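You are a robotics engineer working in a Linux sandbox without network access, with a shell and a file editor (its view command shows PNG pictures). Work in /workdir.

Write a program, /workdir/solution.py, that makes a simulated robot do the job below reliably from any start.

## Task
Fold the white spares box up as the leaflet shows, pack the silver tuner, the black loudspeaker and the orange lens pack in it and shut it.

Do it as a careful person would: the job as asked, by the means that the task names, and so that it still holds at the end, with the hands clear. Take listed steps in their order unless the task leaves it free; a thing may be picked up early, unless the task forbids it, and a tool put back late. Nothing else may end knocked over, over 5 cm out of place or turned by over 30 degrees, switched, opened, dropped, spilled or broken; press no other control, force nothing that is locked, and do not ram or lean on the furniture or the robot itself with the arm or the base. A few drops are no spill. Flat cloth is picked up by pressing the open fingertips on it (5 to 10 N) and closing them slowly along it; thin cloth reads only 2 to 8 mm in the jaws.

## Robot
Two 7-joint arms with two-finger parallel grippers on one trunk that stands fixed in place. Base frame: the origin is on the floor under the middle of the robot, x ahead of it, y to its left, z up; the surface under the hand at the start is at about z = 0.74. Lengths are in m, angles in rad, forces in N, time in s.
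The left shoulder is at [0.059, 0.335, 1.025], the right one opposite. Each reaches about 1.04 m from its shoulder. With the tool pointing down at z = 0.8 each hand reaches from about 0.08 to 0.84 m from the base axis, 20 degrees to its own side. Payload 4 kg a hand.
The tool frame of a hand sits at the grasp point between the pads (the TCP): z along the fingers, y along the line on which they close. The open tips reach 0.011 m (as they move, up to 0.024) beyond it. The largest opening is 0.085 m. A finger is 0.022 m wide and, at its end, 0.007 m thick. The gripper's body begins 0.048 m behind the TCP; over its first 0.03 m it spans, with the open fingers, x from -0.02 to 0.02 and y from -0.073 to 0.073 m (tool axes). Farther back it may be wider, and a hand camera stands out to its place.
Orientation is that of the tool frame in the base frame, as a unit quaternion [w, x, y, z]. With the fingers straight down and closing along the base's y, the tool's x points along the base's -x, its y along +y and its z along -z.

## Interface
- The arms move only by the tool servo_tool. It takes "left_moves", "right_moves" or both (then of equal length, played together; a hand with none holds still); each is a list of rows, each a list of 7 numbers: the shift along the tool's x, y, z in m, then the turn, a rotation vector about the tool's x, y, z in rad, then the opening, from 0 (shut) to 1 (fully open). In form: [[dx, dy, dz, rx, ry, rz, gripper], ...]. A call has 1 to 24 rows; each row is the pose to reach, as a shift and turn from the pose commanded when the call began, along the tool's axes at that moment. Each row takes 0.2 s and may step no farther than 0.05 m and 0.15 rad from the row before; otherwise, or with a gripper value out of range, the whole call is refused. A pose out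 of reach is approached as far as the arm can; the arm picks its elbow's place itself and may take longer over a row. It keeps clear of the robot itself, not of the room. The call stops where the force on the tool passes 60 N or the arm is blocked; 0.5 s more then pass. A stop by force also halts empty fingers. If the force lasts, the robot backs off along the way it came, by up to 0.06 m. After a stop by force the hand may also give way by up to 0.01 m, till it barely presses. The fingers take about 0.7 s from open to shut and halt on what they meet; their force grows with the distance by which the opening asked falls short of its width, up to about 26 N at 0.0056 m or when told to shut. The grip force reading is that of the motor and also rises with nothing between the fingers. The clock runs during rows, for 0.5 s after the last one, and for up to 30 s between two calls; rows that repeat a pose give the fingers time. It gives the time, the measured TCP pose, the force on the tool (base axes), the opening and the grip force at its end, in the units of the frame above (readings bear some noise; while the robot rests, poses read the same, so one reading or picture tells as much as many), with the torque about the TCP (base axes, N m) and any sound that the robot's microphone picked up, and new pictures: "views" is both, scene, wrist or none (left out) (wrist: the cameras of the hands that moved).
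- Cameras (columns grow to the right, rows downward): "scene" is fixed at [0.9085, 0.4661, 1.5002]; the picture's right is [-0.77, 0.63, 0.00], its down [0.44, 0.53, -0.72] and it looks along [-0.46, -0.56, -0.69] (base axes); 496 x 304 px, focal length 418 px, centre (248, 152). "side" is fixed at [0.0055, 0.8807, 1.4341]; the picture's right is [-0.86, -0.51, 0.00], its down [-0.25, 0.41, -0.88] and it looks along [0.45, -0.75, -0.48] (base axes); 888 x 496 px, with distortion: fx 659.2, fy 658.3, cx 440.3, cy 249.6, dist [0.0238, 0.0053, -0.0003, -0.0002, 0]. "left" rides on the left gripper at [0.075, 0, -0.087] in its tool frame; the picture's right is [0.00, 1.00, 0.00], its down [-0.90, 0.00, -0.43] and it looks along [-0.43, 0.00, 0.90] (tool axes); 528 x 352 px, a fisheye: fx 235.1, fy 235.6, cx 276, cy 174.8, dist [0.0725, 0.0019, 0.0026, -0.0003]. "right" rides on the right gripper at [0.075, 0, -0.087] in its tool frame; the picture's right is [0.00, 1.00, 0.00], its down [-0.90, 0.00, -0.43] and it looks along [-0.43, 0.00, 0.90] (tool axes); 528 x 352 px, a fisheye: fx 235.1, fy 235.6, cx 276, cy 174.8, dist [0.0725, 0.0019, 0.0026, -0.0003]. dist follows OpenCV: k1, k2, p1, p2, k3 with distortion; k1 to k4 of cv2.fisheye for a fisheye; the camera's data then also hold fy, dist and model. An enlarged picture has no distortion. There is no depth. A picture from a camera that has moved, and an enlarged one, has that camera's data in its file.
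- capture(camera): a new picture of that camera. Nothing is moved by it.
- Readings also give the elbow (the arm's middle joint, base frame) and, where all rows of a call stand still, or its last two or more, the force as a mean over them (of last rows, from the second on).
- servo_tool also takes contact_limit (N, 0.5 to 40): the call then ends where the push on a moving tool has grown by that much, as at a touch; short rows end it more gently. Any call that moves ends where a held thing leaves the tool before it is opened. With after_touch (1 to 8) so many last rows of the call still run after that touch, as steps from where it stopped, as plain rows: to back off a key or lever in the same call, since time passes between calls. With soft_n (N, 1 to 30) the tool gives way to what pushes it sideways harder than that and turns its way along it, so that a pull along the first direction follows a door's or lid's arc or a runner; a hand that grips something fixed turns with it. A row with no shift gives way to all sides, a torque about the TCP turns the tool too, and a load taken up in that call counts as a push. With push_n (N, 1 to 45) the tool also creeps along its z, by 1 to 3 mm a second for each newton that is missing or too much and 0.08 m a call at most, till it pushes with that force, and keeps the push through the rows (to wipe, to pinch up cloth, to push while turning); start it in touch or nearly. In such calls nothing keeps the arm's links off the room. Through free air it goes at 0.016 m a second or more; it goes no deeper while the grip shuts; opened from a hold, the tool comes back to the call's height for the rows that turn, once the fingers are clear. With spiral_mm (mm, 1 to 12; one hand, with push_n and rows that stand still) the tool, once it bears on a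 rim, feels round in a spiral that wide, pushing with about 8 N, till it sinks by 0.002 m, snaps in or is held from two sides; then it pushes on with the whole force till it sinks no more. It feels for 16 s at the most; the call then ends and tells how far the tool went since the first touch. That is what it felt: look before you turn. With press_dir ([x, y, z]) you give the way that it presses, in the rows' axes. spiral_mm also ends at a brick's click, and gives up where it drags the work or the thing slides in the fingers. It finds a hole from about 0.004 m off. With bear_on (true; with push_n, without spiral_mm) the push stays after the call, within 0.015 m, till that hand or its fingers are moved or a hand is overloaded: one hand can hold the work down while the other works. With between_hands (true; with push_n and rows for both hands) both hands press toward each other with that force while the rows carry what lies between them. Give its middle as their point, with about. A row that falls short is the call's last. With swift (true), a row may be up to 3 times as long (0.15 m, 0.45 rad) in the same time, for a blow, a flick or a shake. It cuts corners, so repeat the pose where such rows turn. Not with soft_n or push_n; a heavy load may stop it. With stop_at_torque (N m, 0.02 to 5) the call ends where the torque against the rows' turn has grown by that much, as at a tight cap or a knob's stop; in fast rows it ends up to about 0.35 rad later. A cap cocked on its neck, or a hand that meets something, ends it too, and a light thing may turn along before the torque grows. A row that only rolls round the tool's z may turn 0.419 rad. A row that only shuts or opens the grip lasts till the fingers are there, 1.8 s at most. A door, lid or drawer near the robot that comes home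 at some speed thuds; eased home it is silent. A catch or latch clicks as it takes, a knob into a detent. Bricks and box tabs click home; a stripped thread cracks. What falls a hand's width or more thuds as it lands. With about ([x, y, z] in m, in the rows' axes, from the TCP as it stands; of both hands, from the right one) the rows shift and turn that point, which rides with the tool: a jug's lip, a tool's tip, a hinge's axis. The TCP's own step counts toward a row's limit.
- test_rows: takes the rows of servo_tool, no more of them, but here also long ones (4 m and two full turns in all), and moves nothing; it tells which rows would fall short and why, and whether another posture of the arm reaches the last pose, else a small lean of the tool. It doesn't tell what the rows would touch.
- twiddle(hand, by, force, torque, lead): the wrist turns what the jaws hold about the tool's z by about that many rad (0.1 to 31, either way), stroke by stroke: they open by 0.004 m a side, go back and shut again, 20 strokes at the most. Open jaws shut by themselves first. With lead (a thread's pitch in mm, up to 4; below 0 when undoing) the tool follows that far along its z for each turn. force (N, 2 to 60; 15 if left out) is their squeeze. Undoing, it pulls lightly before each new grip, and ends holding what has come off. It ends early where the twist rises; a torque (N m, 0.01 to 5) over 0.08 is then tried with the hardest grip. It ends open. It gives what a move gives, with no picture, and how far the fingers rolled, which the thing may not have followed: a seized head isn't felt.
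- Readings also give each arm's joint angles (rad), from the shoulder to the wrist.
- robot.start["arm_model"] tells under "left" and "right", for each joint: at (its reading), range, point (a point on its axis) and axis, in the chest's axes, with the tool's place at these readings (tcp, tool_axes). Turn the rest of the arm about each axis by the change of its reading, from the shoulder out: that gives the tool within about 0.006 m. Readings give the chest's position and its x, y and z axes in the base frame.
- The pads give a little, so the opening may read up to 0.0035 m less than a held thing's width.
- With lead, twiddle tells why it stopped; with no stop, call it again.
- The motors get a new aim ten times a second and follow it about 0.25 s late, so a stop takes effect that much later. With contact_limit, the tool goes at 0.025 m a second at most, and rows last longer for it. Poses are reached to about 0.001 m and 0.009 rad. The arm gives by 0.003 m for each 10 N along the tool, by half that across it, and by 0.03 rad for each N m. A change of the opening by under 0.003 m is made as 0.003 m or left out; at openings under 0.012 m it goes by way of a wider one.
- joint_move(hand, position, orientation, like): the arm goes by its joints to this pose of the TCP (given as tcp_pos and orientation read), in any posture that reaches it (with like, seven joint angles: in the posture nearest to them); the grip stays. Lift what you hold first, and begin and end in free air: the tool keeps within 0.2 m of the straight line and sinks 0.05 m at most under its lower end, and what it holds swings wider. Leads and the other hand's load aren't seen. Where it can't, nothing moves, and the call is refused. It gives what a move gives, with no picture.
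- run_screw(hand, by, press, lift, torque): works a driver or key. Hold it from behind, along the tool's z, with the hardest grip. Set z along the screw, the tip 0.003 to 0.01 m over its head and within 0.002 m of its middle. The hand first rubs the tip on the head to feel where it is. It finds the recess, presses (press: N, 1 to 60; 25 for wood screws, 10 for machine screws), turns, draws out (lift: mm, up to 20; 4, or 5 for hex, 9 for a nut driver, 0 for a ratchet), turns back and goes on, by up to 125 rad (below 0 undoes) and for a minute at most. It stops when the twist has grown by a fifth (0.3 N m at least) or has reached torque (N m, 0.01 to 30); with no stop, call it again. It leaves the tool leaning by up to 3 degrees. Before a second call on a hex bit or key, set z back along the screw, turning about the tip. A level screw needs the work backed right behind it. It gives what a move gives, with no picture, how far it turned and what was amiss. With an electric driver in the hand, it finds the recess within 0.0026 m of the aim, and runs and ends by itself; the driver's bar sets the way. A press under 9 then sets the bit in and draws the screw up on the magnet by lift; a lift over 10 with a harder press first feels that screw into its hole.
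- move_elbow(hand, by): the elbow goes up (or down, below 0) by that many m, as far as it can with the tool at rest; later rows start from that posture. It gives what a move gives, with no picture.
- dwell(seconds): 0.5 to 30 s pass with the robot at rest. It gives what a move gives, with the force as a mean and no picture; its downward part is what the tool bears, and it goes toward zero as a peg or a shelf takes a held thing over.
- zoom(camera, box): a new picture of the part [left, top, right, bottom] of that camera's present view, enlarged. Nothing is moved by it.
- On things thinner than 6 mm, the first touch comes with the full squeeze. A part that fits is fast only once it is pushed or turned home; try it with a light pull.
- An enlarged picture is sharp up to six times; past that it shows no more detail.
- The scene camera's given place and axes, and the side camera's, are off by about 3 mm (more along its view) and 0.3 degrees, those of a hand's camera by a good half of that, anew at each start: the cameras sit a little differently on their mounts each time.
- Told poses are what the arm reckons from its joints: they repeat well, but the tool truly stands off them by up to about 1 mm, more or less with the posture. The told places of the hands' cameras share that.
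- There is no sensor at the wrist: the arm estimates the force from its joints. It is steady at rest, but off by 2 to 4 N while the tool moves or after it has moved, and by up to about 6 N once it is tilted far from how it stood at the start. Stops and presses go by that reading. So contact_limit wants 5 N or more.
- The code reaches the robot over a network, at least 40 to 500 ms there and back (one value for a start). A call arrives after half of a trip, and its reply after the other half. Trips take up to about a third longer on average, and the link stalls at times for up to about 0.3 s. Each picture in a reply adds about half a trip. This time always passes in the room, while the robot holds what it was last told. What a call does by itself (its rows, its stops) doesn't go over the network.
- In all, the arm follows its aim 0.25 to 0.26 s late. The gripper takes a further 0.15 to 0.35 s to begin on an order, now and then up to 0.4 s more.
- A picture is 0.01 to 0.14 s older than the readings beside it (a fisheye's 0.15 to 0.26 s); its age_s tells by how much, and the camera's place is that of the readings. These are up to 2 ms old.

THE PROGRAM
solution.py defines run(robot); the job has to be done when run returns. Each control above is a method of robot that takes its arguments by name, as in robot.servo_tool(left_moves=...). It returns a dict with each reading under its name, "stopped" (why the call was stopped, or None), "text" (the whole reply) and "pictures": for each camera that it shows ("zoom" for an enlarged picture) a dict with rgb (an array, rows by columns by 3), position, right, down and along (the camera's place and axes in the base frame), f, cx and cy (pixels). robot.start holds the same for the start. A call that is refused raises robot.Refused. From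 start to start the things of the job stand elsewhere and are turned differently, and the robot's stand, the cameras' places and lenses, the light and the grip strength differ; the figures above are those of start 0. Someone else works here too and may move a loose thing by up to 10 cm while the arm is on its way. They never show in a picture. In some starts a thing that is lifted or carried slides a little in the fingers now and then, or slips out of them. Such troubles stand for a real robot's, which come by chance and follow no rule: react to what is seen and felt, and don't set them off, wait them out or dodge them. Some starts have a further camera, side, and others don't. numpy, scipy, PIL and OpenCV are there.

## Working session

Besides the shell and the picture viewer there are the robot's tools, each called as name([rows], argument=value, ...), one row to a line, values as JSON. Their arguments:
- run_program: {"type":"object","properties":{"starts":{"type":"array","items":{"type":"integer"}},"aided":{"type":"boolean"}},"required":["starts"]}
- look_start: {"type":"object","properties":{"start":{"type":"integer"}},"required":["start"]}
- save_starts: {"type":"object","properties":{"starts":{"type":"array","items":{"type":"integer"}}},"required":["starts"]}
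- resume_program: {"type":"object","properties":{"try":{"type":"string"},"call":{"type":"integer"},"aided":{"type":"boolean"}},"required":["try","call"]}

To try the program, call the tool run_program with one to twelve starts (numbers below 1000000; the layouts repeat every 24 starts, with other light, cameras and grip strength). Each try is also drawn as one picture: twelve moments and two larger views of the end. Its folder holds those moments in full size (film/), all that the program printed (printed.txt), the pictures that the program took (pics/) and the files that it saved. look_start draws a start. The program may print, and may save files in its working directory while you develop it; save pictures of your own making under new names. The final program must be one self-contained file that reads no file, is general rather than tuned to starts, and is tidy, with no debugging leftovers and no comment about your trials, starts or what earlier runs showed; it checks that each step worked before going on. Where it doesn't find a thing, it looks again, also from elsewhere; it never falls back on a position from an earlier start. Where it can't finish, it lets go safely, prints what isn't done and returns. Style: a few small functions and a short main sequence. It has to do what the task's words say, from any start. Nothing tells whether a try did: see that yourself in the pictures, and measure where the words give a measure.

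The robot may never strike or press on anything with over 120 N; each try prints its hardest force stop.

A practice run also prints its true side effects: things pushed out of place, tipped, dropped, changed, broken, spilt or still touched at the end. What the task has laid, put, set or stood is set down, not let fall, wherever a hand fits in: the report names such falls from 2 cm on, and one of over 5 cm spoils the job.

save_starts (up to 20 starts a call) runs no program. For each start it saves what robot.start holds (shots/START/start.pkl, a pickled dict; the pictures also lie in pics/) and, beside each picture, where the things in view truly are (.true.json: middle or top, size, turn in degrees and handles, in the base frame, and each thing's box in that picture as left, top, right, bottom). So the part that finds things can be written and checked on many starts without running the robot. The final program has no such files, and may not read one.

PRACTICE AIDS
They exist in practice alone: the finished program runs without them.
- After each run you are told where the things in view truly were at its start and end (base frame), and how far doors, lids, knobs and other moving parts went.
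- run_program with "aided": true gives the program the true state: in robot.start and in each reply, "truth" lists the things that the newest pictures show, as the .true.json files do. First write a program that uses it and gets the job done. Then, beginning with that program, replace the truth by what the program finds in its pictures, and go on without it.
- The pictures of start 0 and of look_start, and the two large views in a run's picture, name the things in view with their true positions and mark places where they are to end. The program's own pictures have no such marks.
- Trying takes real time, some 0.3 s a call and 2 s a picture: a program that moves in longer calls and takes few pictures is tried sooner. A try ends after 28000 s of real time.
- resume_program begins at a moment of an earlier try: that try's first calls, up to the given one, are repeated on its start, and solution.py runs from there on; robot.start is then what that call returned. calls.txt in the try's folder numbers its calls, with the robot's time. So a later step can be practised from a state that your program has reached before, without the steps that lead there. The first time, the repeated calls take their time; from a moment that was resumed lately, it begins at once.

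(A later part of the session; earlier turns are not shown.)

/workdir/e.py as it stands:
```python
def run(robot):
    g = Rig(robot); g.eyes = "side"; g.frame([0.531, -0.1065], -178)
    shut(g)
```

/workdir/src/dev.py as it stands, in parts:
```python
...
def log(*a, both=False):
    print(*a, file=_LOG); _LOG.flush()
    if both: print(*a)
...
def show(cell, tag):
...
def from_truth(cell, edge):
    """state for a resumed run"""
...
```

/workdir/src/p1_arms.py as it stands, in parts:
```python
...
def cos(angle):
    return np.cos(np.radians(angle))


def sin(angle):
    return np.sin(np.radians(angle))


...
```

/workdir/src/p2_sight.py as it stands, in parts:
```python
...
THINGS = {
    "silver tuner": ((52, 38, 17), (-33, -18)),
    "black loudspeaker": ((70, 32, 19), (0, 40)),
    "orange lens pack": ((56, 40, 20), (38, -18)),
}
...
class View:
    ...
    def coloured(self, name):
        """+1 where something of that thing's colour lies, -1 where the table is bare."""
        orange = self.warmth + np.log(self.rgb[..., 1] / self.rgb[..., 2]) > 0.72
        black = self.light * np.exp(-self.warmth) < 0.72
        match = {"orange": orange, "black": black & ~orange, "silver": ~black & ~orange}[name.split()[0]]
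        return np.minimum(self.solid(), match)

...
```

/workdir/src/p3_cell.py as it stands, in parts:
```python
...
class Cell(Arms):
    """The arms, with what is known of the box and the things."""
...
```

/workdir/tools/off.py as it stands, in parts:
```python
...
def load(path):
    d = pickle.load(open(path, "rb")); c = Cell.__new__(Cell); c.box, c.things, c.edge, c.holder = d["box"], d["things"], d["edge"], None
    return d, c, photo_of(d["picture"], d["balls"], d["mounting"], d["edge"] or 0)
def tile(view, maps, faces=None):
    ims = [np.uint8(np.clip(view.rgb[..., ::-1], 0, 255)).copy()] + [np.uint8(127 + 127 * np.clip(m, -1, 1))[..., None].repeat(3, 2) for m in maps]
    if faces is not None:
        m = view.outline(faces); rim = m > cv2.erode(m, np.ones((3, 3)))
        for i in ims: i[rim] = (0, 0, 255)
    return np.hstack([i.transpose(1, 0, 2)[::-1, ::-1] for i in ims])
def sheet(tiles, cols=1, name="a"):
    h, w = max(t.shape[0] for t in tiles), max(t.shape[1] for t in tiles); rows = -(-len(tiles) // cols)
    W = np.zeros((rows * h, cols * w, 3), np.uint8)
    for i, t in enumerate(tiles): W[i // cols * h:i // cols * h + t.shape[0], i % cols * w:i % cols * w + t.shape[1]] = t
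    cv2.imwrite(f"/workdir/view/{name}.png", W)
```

```bash
cd /workdir; cat src/dev.py src/e.py; ls tools; cat tools/build.sh tools/lg.sh tools/sm.sh; python3 tools/lay.py
```

```text
# ---- dev overlay
import sys as _sys, time as _time
_LOG = open("log.txt", "w")
def log(*a, both=False):
    print(*a, file=_LOG); _LOG.flush()
    if both: print(*a)
class Spy:
    def __init__(s, robot):
        s._r = robot; s.start = robot.start; s.Refused = robot.Refused; s.n = 0; s.T = {}; s.fresh = set(); s.note(robot.start); s.time = robot.start.get("time", 0)
    def note(s, r):
        s.fresh = set(); s.time = r.get("time", getattr(s, "time", 0))
        for t in r.get("truth") or []:
            n = t["name"].replace("white spares box", "").strip() or "box"
            n = n.replace("right ", "near ").replace("left ", "far ").replace("lid wing", "wing").replace("lid flap", "flap")
            s.T[n] = t; s.fresh.add(n)
    def __getattr__(s, name):
        def f(**k):
            r = getattr(s._r, name)(**k); s.n += 1; s.note(r)
            if name == "servo_tool":
                for l in r["text"].split("\n"):
                    if l.strip() and not l.startswith(("stops so", "time", "left_", "right_", "chest", "left joints", "right joints")): log("   >", l[:200])
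            return r
        return f
def _short(n): return "".join(w[0] for w in n.split()).upper()
def _true_place(spy):
    A, B = [], []
    for n, p in {"box": (0, 0), "near side": (86.5, 0), "far side": (-86.5, 0), "front wall": (0, -81.5), "back wall": (0, 81.5)}.items():
        if n in spy.fresh and (n == "box" or "pivot" in spy.T[n]):
            A.append(p); B.append(np.array(spy.T[n].get("pivot", spy.T[n]["centre"])[:2]) * 1000)
    if len(A) < 3: return None
    A, B = np.array(A, float), np.array(B); a, b = A - A.mean(0), B - B.mean(0)
    yaw = np.degrees(np.arctan2((a[:, 0] * b[:, 1] - a[:, 1] * b[:, 0]).sum(), (a * b).sum()))
    return Place(*(B.mean(0) - turn(UP, yaw)[:2, :2] @ A.mean(0)), yaw % 360)
_said = {}
def show(cell, tag):
    spy = cell.robot; out = f"[{spy.n}] {spy.time:.0f}s {tag}: "
    pl = cell.place if "x" in cell.box else WORLD
    for h in HANDS:
        out += f"{h[0].upper()}{np.round(pl.local(cell.tip(h))).astype(int).tolist()}F{np.round(cell.force(h) @ turn(UP, pl.yaw)).astype(int).tolist()}w{cell.width(h):.0f}" + (f"g{cell.reading[h + '_grip_force']:.0f} " if cell.width(h) > 2 and cell.reading[h + '_grip_force'] > 3 else " ")
    if "box" in spy.fresh:
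        b = spy.T["box"]; out += f"box{np.round(pl.local(np.array(b['centre']) * 1000 - TABLE)).astype(int).tolist()}y{wrap(b['yaw'] - pl.yaw):.0f}t{b['tilt']} "
    for n, t in spy.T.items():
        if "now" in t and n in spy.fresh and abs(t["now"] - _said.get(n, 0)) > 1.5:
            _said[n] = t["now"]; out += f"{_short(n)}={t['now']:.0f} "
    log(out.replace(", ", ","))
def _wrap(cls, name, after):
    old = getattr(cls, name)
    def f(self, *a, **k):
        fr = _sys._getframe(1); tag = f"{fr.f_code.co_name}:{fr.f_lineno}"
        try: r = old(self, *a, **k)
        except Exception as e:
            show(self, tag + " EXC " + str(e)[:60]); raise
        after(self, tag, r, *a, **k); return r
    setattr(cls, name, f)
_wrap(Arms, "move", lambda c, tag, r, *a, **k: show(c, tag))
_wrap(Arms, "wait", lambda c, tag, r, *a, **k: show(c, tag))
_k = [0]
def _after_fit(c, tag, r, photo, guesses, steps):
    s, q = r; spy = c.robot; tp = _true_place(spy)
    out = f"[{spy.n}] FIT {tag} q{q:.2f} at {s['x']:.1f},{s['y']:.1f},{s['yaw']:.1f} "
    if tp: out += f"err {s['x'] - tp.x:.1f},{s['y'] - tp.y:.1f},{wrap(s['yaw'] - tp.yaw):.1f} "
    if "z" in steps: out += f"z{s['z']:.1f} "
    for n in steps:
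        if n in PANELS: out += f"{_short(n)} {s[n]:.0f}" + (f"({spy.T[n]['now']:.0f}) " if n in spy.fresh else " ")
    log(out)
    eye = photo(*WHOLE_TABLE, 8).eye; G = np.vstack([on_ground(eye, f) for f in box_faces(s)])
    v = photo(G.min(0) - 45, G.max(0) + 45, 1.0); m = v.outline(box_faces(s)); rim = m > cv2.erode(m, np.ones((3, 3)))
    a = np.uint8(np.clip(v.rgb[..., ::-1], 0, 255)); b = np.uint8(127 + 127 * v.card())[..., None].repeat(3, 2); a[rim] = b[rim] = (0, 0, 255)
    cv2.imwrite(f"fit{spy.n:03d}.png", np.hstack([i.transpose(1, 0, 2)[::-1, ::-1] for i in (a, b)]))
_wrap(Cell, "fit_box", _after_fit)
def _after_thing(c, tag, s, photo, name, guess):
    t = c.robot.T.get(name); out = f"[{c.robot.n}] THING {name} guess {guess['x']:.0f},{guess['y']:.0f} "
    if s: out += f"at {s['x']:.0f},{s['y']:.0f},{s['yaw']:.0f} "
    if t: out += f"err {s['x'] - t['centre'][0] * 1000:.1f},{s['y'] - t['centre'][1] * 1000:.1f},{wrap(s['yaw'] - t['yaw'], 180):.0f}" if s else f"true {t['centre']}"
    log(out)
_wrap(Cell, "fit_thing", _after_thing)
_init = Cell.__init__
def _new_init(self, robot): _init(self, Spy(robot))
Cell.__init__ = _new_init
def from_truth(cell, edge):
    """state for a resumed run"""
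    cell.edge = edge; cell.robot.capture(camera="right"); spy = cell.robot; tp = _true_place(spy)
    cell.box.update(x=tp.x, y=tp.y, yaw=tp.yaw, **{n: spy.T[n]["now"] for n in PANELS if n in spy.T and "now" in spy.T[n]})
    for n in PANELS:
        if n not in spy.T and n != "base":
            twin = n.replace("near", "FAR").replace("far", "near").replace("FAR", "far")
            cell.box[n] = cell.box[twin] if twin in spy.T else 90 if cell.box["front wall"] > 80 else 0
    for h in HANDS:
        if cell.aim[h][6] < 3: cell.aim[h] = cell.measured(h, 0)
    log("resumed", {k: round(v) for k, v in cell.box.items()})
import pickle as _pickle
def _photo(self, hand):
    picture = self.robot.capture(camera=hand)["pictures"][hand]
    balls, mounting = self.bulk(), tool_axes(self.measured(hand)[3:6]) @ self.mounting[hand]
    spy = self.robot; tp = _true_place(spy)
    _pickle.dump(dict(picture={k: v for k, v in picture.items()}, balls=balls, mounting=mounting, box=dict(self.box), things=dict(self.things), edge=self.edge, hand=hand, caller=_sys._getframe(1).f_code.co_name,
                      truth={n: spy.T[n] for n in spy.T}, fresh=set(spy.fresh), place=tp and (tp.x, tp.y, tp.yaw)), open(f"photo{spy.n:03d}.pkl", "wb"))
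    return lambda low, high, cell: View(picture, balls, low, high, cell, mounting, self.edge + 4)
Cell.photo = _photo
def run(robot):
    cell = Cell(robot); from_truth(cell, 400); cell.mounting["right"] = np.array([0.45, -0.32, 1.6])
    close(cell)
    cell.wait(20); cell.photo("right")
build.sh
cam.py
l2.sh
lay.py
lg.sh
mont.py
off.py
pr.sh
sm.sh
t1.py
t2.py
t3.py
t4.py
t5.py
t6.py
t7.py
top.py
truth.py
zz.py
#!/bin/bash
# build.sh [dev|e]
cd /workdir; F="src/p1_arms.py src/p2_sight.py src/p3_cell.py src/p4_steps.py src/p5_main.py"
case "$1" in dev) F="$F src/dev.py";; e) F="$F src/dev.py src/e.py";; esac
cat $F > solution.py; python3 -c "import ast;ast.parse(open('solution.py').read())" && python3 -m pyflakes solution.py 2>/dev/null | head; wc -l solution.py
#!/bin/bash
# lg.sh [run-prefix] : newest run's log
d=$(ls -d /workdir/runs/$1* | tail -1); cat $d/log.txt | cut -c1-${2:-170}
#!/bin/bash
# sm.sh runprefix : one-line-per-event summary of each start
for d in /workdir/runs/$1*; do echo "== $(basename $d)"; grep -E "FIT inspect|EXC|heard" $d/log.txt | sed -E 's/FIT inspect:[0-9]+ //; s/at [-0-9.,]+ //; s/ L\[.*//' | cut -c1-${2:-110}; done
0 edge 0.40 box 0.56 -0.21 yaw 181 tu(0.51,0.18) lo(0.69,0.08) le(0.53,0.07) frame y 0.36
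1 edge 0.40 box 0.62 -0.09 yaw 133 tu(0.62,0.16) lo(0.71,0.17) le(0.50,0.09) frame y 0.41
2 edge nan box 0.51 -0.28 yaw 188 tu(0.44,-0.00) lo(0.52,0.12) le(0.62,-0.03) frame y nan
3 edge nan box 0.56 -0.21 yaw 176 tu(0.44,0.09) lo(0.72,0.01) le(0.53,0.05) frame y nan
4 edge 0.35 box 0.53 -0.11 yaw 152 tu(0.68,0.22) lo(0.48,0.15) le(0.57,0.15) frame y 0.41
5 edge 0.35 box 0.54 -0.27 yaw 147 tu(0.55,0.08) lo(0.69,-0.05) le(0.67,0.05) frame y 0.32
6 edge 0.30 box 0.53 -0.06 yaw 168 tu(0.39,0.23) lo(0.35,0.07) le(0.58,0.19) frame y 0.41
7 edge nan box 0.50 -0.18 yaw 142 tu(0.47,0.06) lo(0.56,0.12) le(0.68,0.07) frame y nan
8 edge 0.35 box 0.50 -0.18 yaw 207 tu(0.50,0.12) lo(0.40,0.14) le(0.69,0.03) frame y 0.36
9 edge 0.40 box 0.58 -0.06 yaw 198 tu(0.57,0.24) lo(0.79,0.24) le(0.71,0.13) frame y 0.41
10 edge 0.40 box 0.63 -0.09 yaw 190 tu(0.49,0.16) lo(0.46,0.23) le(0.73,0.12) frame y 0.47
11 edge 0.40 box 0.60 -0.20 yaw 153 tu(0.46,0.09) lo(0.53,0.17) le(0.80,0.07) frame y 0.36
12 edge nan box 0.49 -0.12 yaw 174 tu(0.49,0.13) lo(0.39,0.19) le(0.58,0.20) frame y nan
13 edge 0.35 box 0.57 -0.14 yaw 162 tu(0.46,0.19) lo(0.59,0.14) le(0.70,0.18) frame y 0.41
14 edge 0.45 box 0.60 -0.16 yaw 182 tu(0.69,0.13) lo(0.60,0.23) le(0.85,0.10) frame y 0.41
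15 edge 0.35 box 0.48 -0.18 yaw 181 tu(0.73,-0.02) lo(0.44,0.07) le(0.63,0.02) frame y 0.27
16 edge 0.45 box 0.59 -0.10 yaw 156 tu(0.73,0.11) lo(0.59,0.15) le(0.87,0.02) frame y 0.32
17 edge 0.45 box 0.60 -0.18 yaw 218 tu(0.77,-0.06) lo(0.66,0.11) le(0.86,0.11) frame y 0.36
18 edge 0.40 box 0.56 -0.05 yaw 168 tu(0.52,0.27) lo(0.68,0.18) le(0.46,0.18) frame y 0.47
19 edge 0.50 box 0.64 -0.21 yaw 194 tu(0.73,0.06) lo(0.81,0.14) le(0.63,0.02) frame y 0.36
20 edge nan box 0.56 -0.07 yaw 211 tu(0.47,0.21) lo(0.59,0.26) le(0.70,0.10) frame y nan
21 edge nan box 0.55 -0.11 yaw 194 tu(0.45,0.19) lo(0.66,0.11) le(0.59,0.28) frame y nan
22 edge 0.45 box 0.64 -0.14 yaw 182 tu(0.53,0.23) lo(0.67,0.17) le(0.76,0.20) frame y 0.41
23 edge 0.45 box 0.68 -0.29 yaw 171 tu(0.56,0.00) lo(0.76,0.00) le(0.54,0.08) frame y 0.27
```

```bash
cd /workdir; ls runs | tail -12; ls runs/090_start23; sed -n 1,70p runs/090_start23/calls.txt | cut -c1-220
```

```text
087_start1
088_start1
089_start0
089_start17
089_start19
089_start6
090_start10
090_start16
090_start17
090_start19
090_start23
090_start6
calls.txt
film
film.png
fit007.png
fit010.png
fit014.png
fit016.png
fit024.png
fit026.png
fit052.png
fit054.png
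fit063.png
fit065.png
fit073.png
fit075.png
fit083.png
log.txt
photo002.pkl
photo005.pkl
photo007.pkl
photo010.pkl
photo014.pkl
photo016.pkl
photo024.pkl
photo026.pkl
photo052.pkl
photo054.pkl
photo063.pkl
photo065.pkl
photo073.pkl
photo075.pkl
photo083.pkl
pics
printed.txt
solution.py
1 1.7 s servo_tool
2 2.0 s capture
3 8.4 s servo_tool
4 12.2 s servo_tool
5 12.5 s capture
6 16.8 s servo_tool
7 17.1 s capture
8 23.2 s servo_tool
9 25.1 s servo_tool
10 25.4 s capture
11 27.0 s servo_tool
12 32.5 s servo_tool
13 35.7 s servo_tool
14 35.9 s capture
15 40.5 s servo_tool
16 40.8 s capture
17 42.4 s servo_tool
18 43.5 s servo_tool
19 46.9 s servo_tool
20 47.9 s servo_tool
21 49.2 s servo_tool
22 50.4 s servo_tool
23 54.3 s servo_tool
24 54.6 s capture
25 57.9 s servo_tool
26 58.2 s capture
27 60.8 s servo_tool
28 62.0 s servo_tool
29 65.1 s servo_tool
30 66.5 s servo_tool
31 67.9 s servo_tool
32 68.9 s servo_tool
33 69.8 s servo_tool
34 70.8 s servo_tool
35 72.6 s servo_tool
36 74.3 s servo_tool
37 78.3 s servo_tool
38 79.5 s servo_tool
39 80.7 s servo_tool
40 81.8 s servo_tool
41 83.5 s servo_tool
42 87.0 s servo_tool
43 89.2 s servo_tool
44 90.5 s servo_tool
45 91.5 s servo_tool
46 92.5 s servo_tool
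47 93.4 s servo_tool
48 94.4 s servo_tool
49 95.6 s servo_tool
50 97.2 s servo_tool
51 100.2 s servo_tool
52 100.4 s capture
53 104.6 s servo_tool
54 104.9 s capture
55 107.4 s servo_tool
56 108.5 s servo_tool
57 112.0 s servo_tool
58 116.1 s servo_tool
59 117.3 s servo_tool
60 118.9 s servo_tool
61 121.4 s servo_tool
62 124.2 s servo_tool
63 124.4 s capture
64 128.3 s servo_tool
65 128.6 s capture
66 131.1 s servo_tool
67 132.3 s servo_tool
68 135.7 s servo_tool
69 139.8 s servo_tool
70 141.4 s servo_tool
```

```bash
cd /workdir; sh tools/lg.sh 090_start23 220 | sed -n 1,90p
```

```text
[1] 2s survey:565: L[450,250,260]F[0,0,0]w0 R[420,-200,260]F[0,-2,1]w85 box[684,-292,1]y171t0 
[4] 12s search:556: L[90,-394,260]F[1,0,0]w0 R[270,-64,260]F[0,2,0]w85 box[-2,0,1]y-3t0 
[5] THING silver tuner guess 554,8 at 558,-0,-3 err 2.5,-4.2,3
[5] THING black loudspeaker guess 766,12 at 761,3,42 err -0.2,0.0,3
[5] THING orange lens pack guess 530,96 at 532,84,170 err -2.8,0.0,2
[6] 17s calibrate:522: L[90,-395,260]F[-1,1,0]w0 R[-25,72,220]F[0,2,1]w0 box[-2,0,1]y-3t0 
[7] FIT calibrate:523 q0.77 at 680.2,-288.2,171.5 err -4.0,3.6,0.1 z4.8 
[9] 25s calibrate:522: L[90,-395,260]F[0,1,0]w0 R[25,69,220]F[-1,2,0]w0 box[-2,0,1]y-3t0 
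[10] FIT calibrate:523 q0.77 at 687.2,-294.2,171.5 err 3.0,-2.4,0.1 z4.8 
[11] 27s let_go:593: L[90,-395,260]F[0,1,0]w0 R[25,69,219]F[0,2,0]w0 box[-2,0,1]y-3t0 
[13] 36s inspect:499: L[0,-270,150]F[-1,-1,1]w0 R[100,70,200]F[-1,2,0]w0 box[-2,0,1]y-3t0 
[14] FIT inspect:503 q0.77 at 685.2,-291.2,171.5 err 1.1,0.4,-0.0 
[15] 40s slide_blank:608: L[15,-269,150]F[0,-1,1]w0 R[0,-84,66]F[0,1,1]w85 box[1,1,1]y-0t0 
[16] FIT confirm:514 q0.85 at 683.2,-289.8,171.5 err -1.0,2.1,0.1 
[17] 42s slide_blank:610: L[15,-269,150]F[0,-1,1]w0 R[0,-85,13]F[0,1,1]w85 box[1,1,1]y-0t0 
[18] 44s slide_blank:612: L[15,-269,150]F[0,-1,1]w0 R[-2,-83,8]F[3,5,16]w85 box[1,1,1]y-0t0 
[19] 47s slide_blank:613: L[15,-269,150]F[0,0,0]w0 R[149,-88,7]F[-5,2,16]w85g5 box[124,-8,1]y8t0 
[20] 48s slide_blank:614: L[15,-269,150]F[0,0,0]w0 R[156,-89,7]F[-6,2,17]w85g5 box[129,-8,1]y10t0 
   > stopped in row 3 (right hand): the held thing left the tool; the commanded pose is now the measured one
[22] 50s let_go:593: L[-166,-242,150]F[0,0,0]w0 R[-1,-85,90]F[0,1,-1]w85 box[-11,-1,2]y1t0 
[23] 54s inspect:499: L[0,-271,150]F[-1,0,0]w0 R[100,70,200]F[-1,2,0]w0 box[-11,-1,2]y1t0 
[24] FIT inspect:503 q0.74 at 555.5,-263.0,180.6 err 0.4,1.0,-0.1 
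[25] 58s hold:712: L[1,-14,79]F[0,0,1]w0 R[112,71,200]F[-1,2,0]w0 box[1,1,2]y0t0 
[26] FIT confirm:514 q0.75 at 556.5,-264.0,180.6 err 1.3,0.0,-0.1 
[27] 61s press:580: L[0,-15,4]F[1,-1,19]w0 R[112,71,200]F[0,2,0]w0 box[1,1,1]y0t0 
[28] 62s press:582: L[0,-15,4]F[0,1,32]w0 R[113,70,200]F[-1,2,0]w0 box[1,1,1]y0t0 
[29] 65s fold:657: L[0,-15,4]F[0,1,33]w0 R[161,10,6]F[1,2,0]w0 box[1,1,1]y0t0 
[30] 66s crack:676: L[0,-15,4]F[0,1,33]w0 R[153,10,0]F[1,2,0]w0 box[1,1,1]y0t0 
[31] 68s crack:679: L[0,-15,4]F[-2,1,31]w0 R[146,12,-1]F[14,2,5]w0 box[0,1,1]y0t0 
[32] 69s crack:679: L[0,-15,5]F[-4,1,30]w0 R[145,13,-1]F[15,3,4]w0 box[0,1,1]y1t0 
[33] 70s crack:679: L[0,-15,4]F[-5,0,30]w0 R[145,13,-1]F[16,3,3]w0 box[0,2,1]y1t0 
[34] 71s crack:679: L[0,-15,4]F[-5,0,30]w0 R[145,14,-1]F[17,4,4]w0 box[-1,1,1]y1t0 
[35] 73s crack:686: L[0,-15,5]F[-7,0,29]w0 R[130,14,34]F[19,5,12]w0 box[-1,1,1]y1t0 NS=46 
[36] 74s crack:688: L[0,-15,5]F[-6,0,30]w0 R[153,10,9]F[0,2,0]w0 box[-2,1,1]y1t0 NS=19 
[37] 78s fold:661: L[0,-15,5]F[-7,0,29]w0 R[62,3,26]F[12,1,22]w0 box[-2,1,1]y1t0 NBE=-21 NS=146 NFE=-21 
[38] 80s seek:211: L[0,-15,5]F[-7,0,29]w0 R[57,3,16]F[9,2,21]w0 box[-2,1,1]y1t0 NBE=-78 NS=161 NFE=-78 
[39] 81s seek:211: L[0,-15,5]F[-7,0,29]w0 R[57,3,16]F[6,1,19]w0 box[-2,1,1]y1t0 
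[40] 82s seek:211: L[0,-15,5]F[-7,0,29]w0 R[57,3,16]F[5,-1,18]w0 box[-2,1,1]y1t0 
[41] 84s fold:667: L[0,-15,5]F[-6,0,30]w0 R[105,4,73]F[1,2,0]w0 box[-2,1,1]y1t0 NBE=-41 NS=90 NFE=-41 
[42] 87s fold:657: L[0,-15,5]F[-6,0,30]w0 R[-162,10,5]F[0,2,0]w0 box[-2,1,1]y1t0 
[43] 89s crack:676: L[0,-15,5]F[-6,0,30]w0 R[-153,10,0]F[0,2,1]w0 box[-1,1,1]y1t0 
[44] 90s crack:679: L[0,-15,5]F[0,-3,33]w0 R[-148,13,2]F[-11,2,-1]w0 box[-1,2,1]y0t0 FS=2 
[45] 92s crack:679: L[0,-15,4]F[2,-5,34]w0 R[-147,14,1]F[-16,4,0]w0 box[0,2,1]y0t0 
[46] 92s crack:679: L[0,-15,4]F[3,-5,34]w0 R[-147,14,1]F[-17,4,0]w0 box[0,2,1]y0t0 FS=0 
[47] 93s crack:679: L[0,-15,5]F[3,-5,34]w0 R[-148,13,1]F[-17,4,3]w0 box[-1,2,1]y0t0 
[48] 94s crack:679: L[0,-15,5]F[3,-5,34]w0 R[-147,13,1]F[-18,4,4]w0 box[-1,2,1]y0t0 
   > stopped in row 3 (left hand): the force on the tool passed its limit at 60 N (the readings are from after the stop); the commanded pose is now the measured one
[49] 96s crack:686 EXC stopped in row 3 (left hand): the force on the tool passed i: L[0,-15,6]F[0,-1,4]w0 R[-147,14,2]F[0,2,1]w0 box[1,2,2]y0t0 
[50] 97s let_go:593: L[0,-15,88]F[0,0,1]w0 R[-147,14,91]F[0,2,0]w0 box[1,1,1]y0t0 
[51] 100s inspect:499: L[0,-269,149]F[-1,0,1]w0 R[100,70,200]F[-1,2,1]w0 box[1,1,1]y0t0 
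[52] FIT inspect:503 q0.69 at 551.9,-262.5,180.6 err -0.3,-0.3,-0.0 NS 86(90) FS 63 NFE -38(-41) FFE -2(0) NBE -35(-41) FBE 7 
[53] 105s hold:712: L[0,-14,77]F[-1,-1,1]w0 R[99,69,200]F[-1,2,1]w0 box[0,-1,1]y0t0 
[54] FIT confirm:514 q0.71 at 551.9,-262.5,180.6 err -0.3,-0.1,0.1 
[55] 107s press:580: L[0,-15,4]F[2,-3,21]w0 R[99,68,200]F[-1,2,1]w0 box[-1,1,1]y0t0 
[56] 108s press:582: L[-1,-15,4]F[-1,3,29]w1 R[99,68,200]F[-1,2,1]w0 box[-1,1,1]y0t0 
[57] 112s fold:657: L[-1,-15,4]F[-1,2,30]w1 R[-162,10,6]F[0,1,-1]w0 box[-1,2,1]y0t0 
[58] 116s fold:661: L[-1,-15,4]F[1,1,30]w1 R[-62,4,17]F[0,1,1]w0 box[0,1,1]y-1t0 
[59] 117s seek:211: L[-1,-15,4]F[1,1,30]w1 R[-60,3,17]F[0,1,1]w0 box[0,1,1]y-1t0 
[60] 119s fold:667: L[-1,-15,4]F[1,1,30]w1 R[-107,4,73]F[0,1,0]w0 box[0,1,1]y-1t0 
[61] 121s let_go:593: L[0,-15,88]F[-1,-1,0]w0 R[-106,3,90]F[0,2,-1]w0 box[0,0,1]y-1t0 
[62] 124s inspect:499: L[0,-270,150]F[-1,1,0]w0 R[101,70,201]F[-1,2,0]w0 box[0,0,1]y-1t0 
[63] FIT inspect:503 q0.70 at 550.1,-261.6,180.1 err 0.2,1.1,0.1 NS 86(89) FS 65 NFE -38(-41) FFE -3(0) NBE -34(-41) FBE 6 
[64] 128s hold:712: L[0,-14,77]F[-1,0,0]w0 R[100,72,201]F[-1,2,0]w0 box[0,1,1]y-0t0 
[65] FIT confirm:514 q0.69 at 550.1,-261.6,180.1 err 0.3,1.2,0.1 
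[66] 131s press:580: L[-1,-16,4]F[3,-5,21]w0 R[100,72,201]F[-1,2,0]w0 box[0,1,1]y-0t0 
[67] 132s press:582: L[0,-17,4]F[-2,3,28]w1 R[100,72,201]F[-1,2,0]w0 box[0,1,1]y-0t0 
[68] 136s fold:657: L[0,-17,4]F[-2,3,28]w1 R[-161,10,6]F[0,0,0]w0 box[0,1,1]y-0t0 
[69] 140s fold:661: L[0,-17,4]F[0,2,30]w2 R[-60,4,17]F[0,1,1]w0 box[1,1,1]y-0t0 
[70] 141s fold:667: L[0,-17,4]F[0,2,29]w2 R[-106,3,73]F[0,1,-1]w0 box[1,1,1]y-0t0 
[71] 143s let_go:593: L[0,-17,88]F[-1,0,0]w0 R[-105,3,91]F[0,2,0]w0 box[1,0,1]y-0t0 
[72] 146s inspect:499: L[0,-270,150]F[0,1,0]w0 R[101,70,201]F[-1,2,0]w0 box[1,0,1]y-0t0 
[73] FIT inspect:503 q0.68 at 547.6,-260.4,179.6 err 0.0,1.0,-0.1 NS 86(89) FS 66 NFE -52(-41) FFE -0(0) NBE -29(-41) FBE 7 
[74] 150s hold:712: L[0,-14,77]F[0,-1,1]w0 R[99,71,201]F[-1,2,0]w0 box[0,1,1]y0t0 
[75] FIT confirm:514 q0.71 at 548.1,-260.4,179.6 err 0.5,1.0,-0.0 
[76] 153s press:580: L[0,-15,4]F[2,-2,21]w0 R[99,71,201]F[-1,2,0]w0 box[0,3,1]y0t0 
[77] 154s press:582: L[0,-16,4]F[1,0,31]w1 R[99,71,201]F[-1,1,0]w0 box[0,3,1]y0t0 
[78] 158s fold:657: L[0,-16,4]F[1,0,31]w1 R[-161,10,6]F[0,2,0]w0 box[0,3,1]y0t0 
[79] 162s fold:661: L[0,-16,4]F[0,0,32]w1 R[-61,3,17]F[1,2,2]w0 box[-1,3,1]y-1t0 
[80] 164s fold:667: L[0,-16,4]F[0,0,32]w1 R[-107,4,72]F[1,1,0]w0 box[-1,3,1]y-1t0 
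[81] 166s let_go:593: L[0,-15,88]F[0,0,0]w0 R[-106,4,90]F[0,1,-1]w0 box[0,2,2]y-1t0 
[82] 169s inspect:499: L[0,-270,150]F[-1,1,0]w0 R[101,70,200]F[0,1,1]w0 box[0,2,2]y-1t0 
[83] FIT inspect:503 q0.68 at 547.0,-261.7,179.0 err 0.7,0.6,0.0 NS 86(89) FS 67 NFE -52(-41) FFE -0(0) NBE -30(-41) FBE 7 
[84] 172s let_go:593: L[4,-270,149]F[0,0,1]w0 R[102,69,200]F[0,1,1]w0 box[1,0,2]y0t0 
```

```bash
cd /workdir; cat > src/e.py <<'EOF'
def run(robot):
    cell = Cell(robot); from_truth(cell, 450)
    last = np.zeros(2)
    for a in range(5, 60, 5):
        p = np.array([34 * (1 - cos(a)), 34 * sin(a)]); d = p - last; last = p
        cell.reading = cell.robot.servo_tool(right_moves=[[-d[0] / 1000, 0, -d[1] / 1000, 0, 0, 0, 0]])
        cell.robot.capture(camera="right")
        show(cell, f"a{a}")
        log(cell.reading["left_elbow"], cell.reading["right_elbow"], cell.reading["left_joint angles"], cell.reading["right_joint angles"])
        if cell.reading["stopped"]: break
    cell.robot.capture(camera="scene")
EOF
sh tools/build.sh e
```

```text
1137 solution.py
```

resume_program(try="090_start23", call=48, aided=true)

```text
start 23: the program ran to its end; ended at 111 s after 24 calls; force stops 0; side effects: sb box is still touched; sb box left side is still touched; picture: runs/091_start23/film.png
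truly, at the start (base frame, m): white spares box middle [0.684, -0.292, 0.741], turned 171.0 degrees; silver tuner middle [0.556, 0.004, 0.748], turned 174.0 degrees; white spares box inside top [0.684, -0.293, 0.743], turned 171.0 degrees; black loudspeaker middle [0.761, 0.003, 0.749], turned -141.0 degrees; orange lens pack middle [0.535, 0.084, 0.75], turned 167.0 degrees; black panel frame middle [0.566, 0.265, 0.744], turned -90.0 degrees; small diffuser middle [0.746, 0.255, 0.761], turned -90.0 degrees; plate rest middle [0.746, 0.255, 0.75], turned -90.0 degrees; white spares box right back ear middle [0.559, -0.38, 0.741], turned to 0.0 degrees (shut 90.0, open 0.0); white spares box right side middle [0.574, -0.275, 0.741], turned to 0.0 degrees (shut 90.0, open 0.0); white spares box right front ear middle [0.59, -0.169, 0.741], turned to -0.0 degrees (shut 90.0, open 0.0); white spares box right lid wing middle [0.553, -0.485, 0.741], turned to 0.0 degrees (shut 90.0, open 0.0); white spares box inner wall middle [0.708, -0.132, 0.741], turned to 0.0 degrees (shut 90.0, open 0.0); white spares box back wall middle [0.668, -0.397, 0.741], turned to -0.0 degrees (shut 90.0, open 0.0); white spares box wall top middle [0.704, -0.159, 0.741], turned to -0.0 degrees (shut 90.0, open 0.0); short light strip middle [0.543, 0.49, 0.758], turned -90.0 degrees
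truly, at the end (base frame, m): white spares box middle [0.551, -0.262, 0.741], turned -180.0 degrees; silver tuner middle [0.556, 0.004, 0.748], turned 174.0 degrees; white spares box inside top [0.551, -0.264, 0.743], turned -180.0 degrees; black loudspeaker middle [0.761, 0.003, 0.749], turned -141.0 degrees; orange lens pack middle [0.535, 0.084, 0.75], turned 167.0 degrees; white spares box left side middle [0.658, -0.262, 0.756], turned to 36.7 degrees (shut 90.0, open 0.0); white spares box front wall middle [0.551, -0.156, 0.742], turned to 0.2 degrees (shut 90.0, open 0.0); white spares box right side middle [0.465, -0.263, 0.766], turned to 89.6 degrees (shut 90.0, open 0.0); white spares box left back ear middle [0.658, -0.367, 0.756], turned to 0.4 degrees (shut 90.0, open 0.0); white spares box wall top middle [0.55, -0.128, 0.742], turned to -0.0 degrees (shut 90.0, open 0.0); white spares box right front ear middle [0.445, -0.163, 0.766], turned to -41.2 degrees (shut 90.0, open 0.0); white spares box left front ear middle [0.657, -0.154, 0.756], turned to 0.3 degrees (shut 90.0, open 0.0); white spares box inner wall middle [0.55, -0.101, 0.742], turned to -0.0 degrees (shut 90.0, open 0.0); white spares box back wall middle [0.552, -0.369, 0.741], turned to 0.1 degrees (shut 90.0, open 0.0); white spares box right back ear middle [0.447, -0.362, 0.766], turned to -41.2 degrees (shut 90.0, open 0.0); white spares box left lid wing middle [0.654, -0.472, 0.742], turned to 0.1 degrees (shut 90.0, open 0.0)
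truly, parts that move: white spares box right back ear turns from 90 (shut) to 0 (open) degrees: 0 at the start, -78.6 to 0.4 on the way, -41.2 at the end; white spares box right side turns from 90 (shut) to 0 (open) degrees: 0 at the start, -0.1 to 161.1 on the way, 89.6 at the end; white spares box right front ear turns from 90 (shut) to 0 (open) degrees: -0 at the start, -78.7 to 0.6 on the way, -41.2 at the end; white spares box right lid wing turns from 90 (shut) to 0 (open) degrees: 0 at the start, 0 to 0.1 on the way, 0.1 at the end; white spares box inner wall turns from 90 (shut) to 0 (open) degrees: 0 at the start, 0 to 0 on the way, -0 at the end; white spares box back wall turns from 90 (shut) to 0 (open) degrees: -0 at the start, -0 to 0.1 on the way, 0.1 at the end; white spares box wall top turns from 90 (shut) to 0 (open) degrees: -0 at the start, -0 to -0 on the way, -0 at the end; white spares box front wall turns from 90 (shut) to 0 (open) degrees: -0 at the start, -0 to 0.6 on the way, 0.2 at the end
```

```bash
cd /workdir; sh tools/lg.sh 091 220
```

```text
resumed {'base': 0, 'front wall': 0, 'wall top': 0, 'inner wall': 0, 'back wall': 0, 'lid': 0, 'flap': 0, 'near side': 90, 'near front ear': -41, 'near back ear': -41, 'near wing': 0, 'far side': 0, 'far front ear': 0, '
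[3] 96s a5: L[1,-16,4]F[4,-5,35]w0 R[-146,14,1]F[-18,5,0]w0 box[1,0,1]y-0t0 NS=90 NFE=-41 NBE=-41 
[0.43, 0.1959, 1.1742] [0.4342, -0.3959, 1.207] [0.365, 1.218, -0.681, 1.15, 0.209, 0.492, 2.456] [-0.157, 1.133, -0.611, 1.051, 0.63, 1.096, -0.429]
[5] 97s a10: L[1,-16,4]F[5,-5,35]w0 R[-146,14,3]F[-18,5,-1]w0 box[2,0,1]y-0t0 FS=2 
[0.43, 0.1959, 1.1742] [0.4331, -0.3959, 1.208] [0.365, 1.218, -0.681, 1.15, 0.209, 0.492, 2.456] [-0.157, 1.129, -0.611, 1.051, 0.628, 1.1, -0.429]
[7] 98s a15: L[1,-16,4]F[5,-6,35]w0 R[-145,14,6]F[-19,6,-1]w0 box[2,0,1]y-0t0 FS=6 
[0.43, 0.1959, 1.1742] [0.4321, -0.3959, 1.2101] [0.365, 1.218, -0.681, 1.15, 0.209, 0.492, 2.456] [-0.159, 1.124, -0.613, 1.052, 0.627, 1.103, -0.428]
[9] 100s a20: L[2,-16,4]F[5,-5,35]w0 R[-144,14,9]F[-19,5,-1]w0 box[2,0,1]y-0t0 FS=9 
[0.43, 0.1959, 1.1742] [0.4308, -0.396, 1.2122] [0.365, 1.218, -0.681, 1.152, 0.209, 0.492, 2.454] [-0.159, 1.119, -0.613, 1.056, 0.625, 1.105, -0.429]
[11] 101s a25: L[2,-16,5]F[5,-5,35]w0 R[-143,14,12]F[-20,5,-1]w0 box[2,0,1]y-0t0 FS=13 
[0.43, 0.1959, 1.1742] [0.429, -0.3971, 1.2148] [0.365, 1.218, -0.681, 1.152, 0.209, 0.492, 2.456] [-0.161, 1.11, -0.613, 1.065, 0.623, 1.103, -0.431]
[13] 103s a30: L[3,-16,5]F[6,-6,35]w0 R[-142,14,14]F[-19,5,0]w0 box[3,0,1]y-0t0 FS=16 
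[0.43, 0.1959, 1.1742] [0.429, -0.4001, 1.215] [0.365, 1.218, -0.682, 1.152, 0.209, 0.492, 2.456] [-0.169, 1.11, -0.634, 1.068, 0.642, 1.112, -0.442]
[15] 104s a35: L[3,-16,5]F[6,-6,35]w0 R[-141,15,17]F[-19,5,0]w0 box[3,0,1]y-0t0 FS=20 
[0.43, 0.1959, 1.1742] [0.4271, -0.4, 1.2179] [0.365, 1.218, -0.681, 1.152, 0.209, 0.492, 2.456] [-0.171, 1.103, -0.635, 1.072, 0.641, 1.115, -0.443]
[17] 106s a40: L[3,-16,5]F[6,-6,35]w0 R[-139,15,21]F[-19,5,2]w0 box[3,0,1]y-0t0 FS=24 
[0.43, 0.1959, 1.1742] [0.4251, -0.401, 1.2209] [0.365, 1.218, -0.681, 1.152, 0.209, 0.492, 2.454] [-0.173, 1.094, -0.635, 1.08, 0.639, 1.115, -0.445]
[19] 107s a45: L[3,-16,5]F[6,-6,35]w0 R[-138,15,24]F[-19,5,4]w0 box[3,0,1]y-1t0 FS=29 
[0.43, 0.1959, 1.1742] [0.424, -0.401, 1.224] [0.365, 1.218, -0.681, 1.152, 0.209, 0.492, 2.454] [-0.175, 1.086, -0.637, 1.089, 0.637, 1.114, -0.447]
[21] 108s a50: L[3,-16,5]F[6,-6,35]w0 R[-135,15,27]F[-19,5,5]w0 box[3,0,1]y-1t0 FS=33 
[0.43, 0.1959, 1.1742] [0.422, -0.4018, 1.227] [0.365, 1.218, -0.681, 1.152, 0.209, 0.492, 2.454] [-0.178, 1.077, -0.639, 1.098, 0.635, 1.114, -0.45]
[23] 110s a55: L[3,-16,5]F[6,-6,35]w0 R[-134,15,30]F[-18,5,6]w0 box[4,0,1]y-1t0 FS=37 
[0.43, 0.1959, 1.1742] [0.4202, -0.4022, 1.2299] [0.365, 1.218, -0.681, 1.152, 0.209, 0.492, 2.454] [-0.18, 1.07, -0.639, 1.105, 0.634, 1.115, -0.452]
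```

```bash
cd /workdir; cat tools/off.py; for r in 089_start0 090_start16 090_start17 090_start19; do echo $r; grep -nE "FIT inspect|carry|pick_up" runs/$r/log.txt | tail -8 | cut -c1-150; done
```

```text
"""offline helpers: from off import *"""
import json, pickle, glob, sys, os
from PIL import Image
for f in ("p1_arms", "p2_sight", "p3_cell", "p4_steps", "p5_main"):
    exec(compile(open(f"/workdir/src/{f}.py").read(), f, "exec"))
def load_png(path):
    p = json.load(open(path[:-4] + ".json")); p["rgb"] = np.array(Image.open(path).convert("RGB")); return p
def photo_of(picture, balls=(), mounting=0, edge=0):
    return lambda low, high, cell: View(picture, balls, low, high, cell, mounting, edge + 4)
def load(path):
    d = pickle.load(open(path, "rb")); c = Cell.__new__(Cell); c.box, c.things, c.edge, c.holder = d["box"], d["things"], d["edge"], None
    return d, c, photo_of(d["picture"], d["balls"], d["mounting"], d["edge"] or 0)
def tile(view, maps, faces=None):
    ims = [np.uint8(np.clip(view.rgb[..., ::-1], 0, 255)).copy()] + [np.uint8(127 + 127 * np.clip(m, -1, 1))[..., None].repeat(3, 2) for m in maps]
    if faces is not None:
        m = view.outline(faces); rim = m > cv2.erode(m, np.ones((3, 3)))
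        for i in ims: i[rim] = (0, 0, 255)
    return np.hstack([i.transpose(1, 0, 2)[::-1, ::-1] for i in ims])
def sheet(tiles, cols=1, name="a"):
    h, w = max(t.shape[0] for t in tiles), max(t.shape[1] for t in tiles); rows = -(-len(tiles) // cols)
    W = np.zeros((rows * h, cols * w, 3), np.uint8)
    for i, t in enumerate(tiles): W[i // cols * h:i // cols * h + t.shape[0], i % cols * w:i % cols * w + t.shape[1]] = t
    cv2.imwrite(f"/workdir/view/{name}.png", W)
089_start0
203:[204] 402s pick_up:875: L[-134,-177,30]F[0,1,0]w60 R[-2,330,199]F[0,1,0]w0 box[2,-3,1]y0t0 
204:[205] 404s pick_up:876: L[-134,-178,1]F[1,1,-1]w60 R[-2,330,199]F[0,1,0]w0 box[2,-3,1]y0t0 
205:[206] 405s pick_up:879: L[-134,-178,1]F[0,0,-1]w32g21 R[-2,330,199]F[0,1,0]w0 box[2,-3,1]y0t0 
206:[207] 409s carry:895: L[1,39,29]F[0,2,0]w32g20 R[-2,330,199]F[0,1,0]w0 box[2,-3,1]y0t0 
207:[208] 411s carry:896: L[1,39,4]F[1,1,2]w32g21 R[-2,330,199]F[0,1,0]w0 box[2,-3,1]y0t0 
208:[209] 412s carry:898: L[1,38,3]F[1,1,0]w41 R[-2,330,199]F[0,1,0]w0 box[2,-3,1]y0t0 
211:[212] FIT inspect:504 q0.69 at 559.1,-94.0,180.6 err 2.7,1.9,-0.3 
229:[232] FIT inspect:504 q0.66 at 552.3,-83.0,180.8 err 1.3,1.7,0.0 L 91(95) BW 86(88) F 88(85) 
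090_start16
233:[233] 528s pick_up:874: L[0,-154,33]F[0,2,1]w68 R[1,330,200]F[-1,1,-1]w0 box[1,0,1]y0t0 
234:[234] 530s pick_up:875: L[0,-153,5]F[2,3,-2]w68 R[1,330,200]F[0,0,-1]w0 box[1,0,1]y0t0 
235:[235] 532s pick_up:878: L[0,-153,5]F[1,1,-2]w40g37 R[1,330,200]F[-1,0,-1]w0 box[1,0,1]y0t0 
236:[236] 535s carry:894: L[39,-17,34]F[1,0,-1]w40g37 R[1,330,200]F[0,1,-1]w0 box[1,0,1]y0t0 
237:[237] 537s carry:895: L[39,-17,8]F[1,0,1]w40g36 R[1,330,200]F[0,1,-1]w0 box[1,0,1]y0t0 
238:[238] 539s carry:897: L[39,-18,6]F[-1,1,-3]w49 R[1,330,200]F[0,1,-1]w0 box[1,0,1]y0t0 
241:[241] FIT inspect:503 q0.72 at 553.0,-76.8,180.0 err 0.9,0.4,0.1 
260:[261] FIT inspect:503 q0.67 at 550.5,-71.6,179.8 err 0.4,1.1,-0.3 L 91(92) BW 86(87) F 88(88) 
090_start17
257:[255] 556s pick_up:878: L[-2,-157,3]F[2,0,0]w39g31 R[0,330,200]F[1,0,1]w0 box[52,-11,1]y25t0 
258:[256] 559s carry:894: L[37,-18,30]F[2,0,0]w39g30 R[0,330,200]F[1,0,1]w0 box[49,-11,1]y25t0 
260:[257] 561s carry:895: L[37,-18,24]F[2,0,1]w39g31 R[0,330,200]F[0,0,0]w0 box[47,-10,1]y24t0 
261:[258] 562s carry:897: L[37,-19,23]F[3,0,1]w48 R[0,330,200]F[0,0,0]w0 box[47,-10,1]y24t0 
264:[261] FIT inspect:503 q0.79 at 512.4,-51.5,204.2 err 1.0,1.6,-0.2 
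266:[263] FIT inspect:503 q0.77 at 512.0,-51.0,204.1 err 0.6,2.0,-0.3 
286:[284] FIT inspect:503 q0.75 at 510.5,-49.0,204.1 err 0.6,-0.7,-0.3 L 79(81) BW 88(86) F 88(92) 
304:[303] FIT inspect:503 q0.76 at 513.0,-50.0,204.5 err 0.3,2.4,0.2 L 91(92) BW 86(87) F 88(87) 
090_start19
220:[222] 466s pick_up:874: L[-2,-153,33]F[0,0,1]w60 R[0,330,199]F[-1,-2,1]w0 box[0,-1,1]y0t0 
221:[223] 468s pick_up:875: L[-2,-153,4]F[-1,0,2]w60 R[0,330,199]F[-1,-2,1]w0 box[0,-1,1]y0t0 
222:[224] 470s pick_up:878: L[-2,-153,5]F[-1,-1,4]w32g32 R[0,330,200]F[-1,-2,1]w0 box[0,-1,1]y0t0 
223:[225] 475s carry:894: L[0,40,32]F[-1,0,1]w32g32 R[0,330,199]F[0,1,-1]w0 box[0,-1,1]y0t0 
224:[226] 476s carry:895: L[0,40,12]F[0,1,8]w32g32 R[0,330,200]F[0,2,-1]w0 box[0,-1,1]y0t0 
225:[227] 478s carry:897: L[0,39,6]F[-1,-1,4]w41 R[0,330,199]F[1,1,-1]w0 box[0,-1,1]y0t0 
228:[230] FIT inspect:503 q0.70 at 597.8,-156.3,180.0 err 0.6,0.4,-0.1 
247:[251] FIT inspect:503 q0.69 at 593.3,-147.8,179.2 err -0.4,0.4,-0.9 L 91(94) BW 86(88) F 88(86) 
```

```bash
cd /workdir; cat > tools/t8.py <<'EOF'
import sys; sys.path.insert(0, "/workdir/tools")
from off import *
T=[]
for p in ("089_start0/photo212", "090_start16/photo241", "090_start17/photo263", "090_start19/photo230"):
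    d,c,ph = load(f"/workdir/runs/{p}.pkl"); x,y,_=d["place"]
    v = ph((x-120,y-120),(x+120,y+120),0.8)
    T.append(tile(v,[v.coloured(n) for n in THINGS]+[v.light-1]))
sheet(T)
EOF
python3 tools/t8.py
```

```text
(no output)
```

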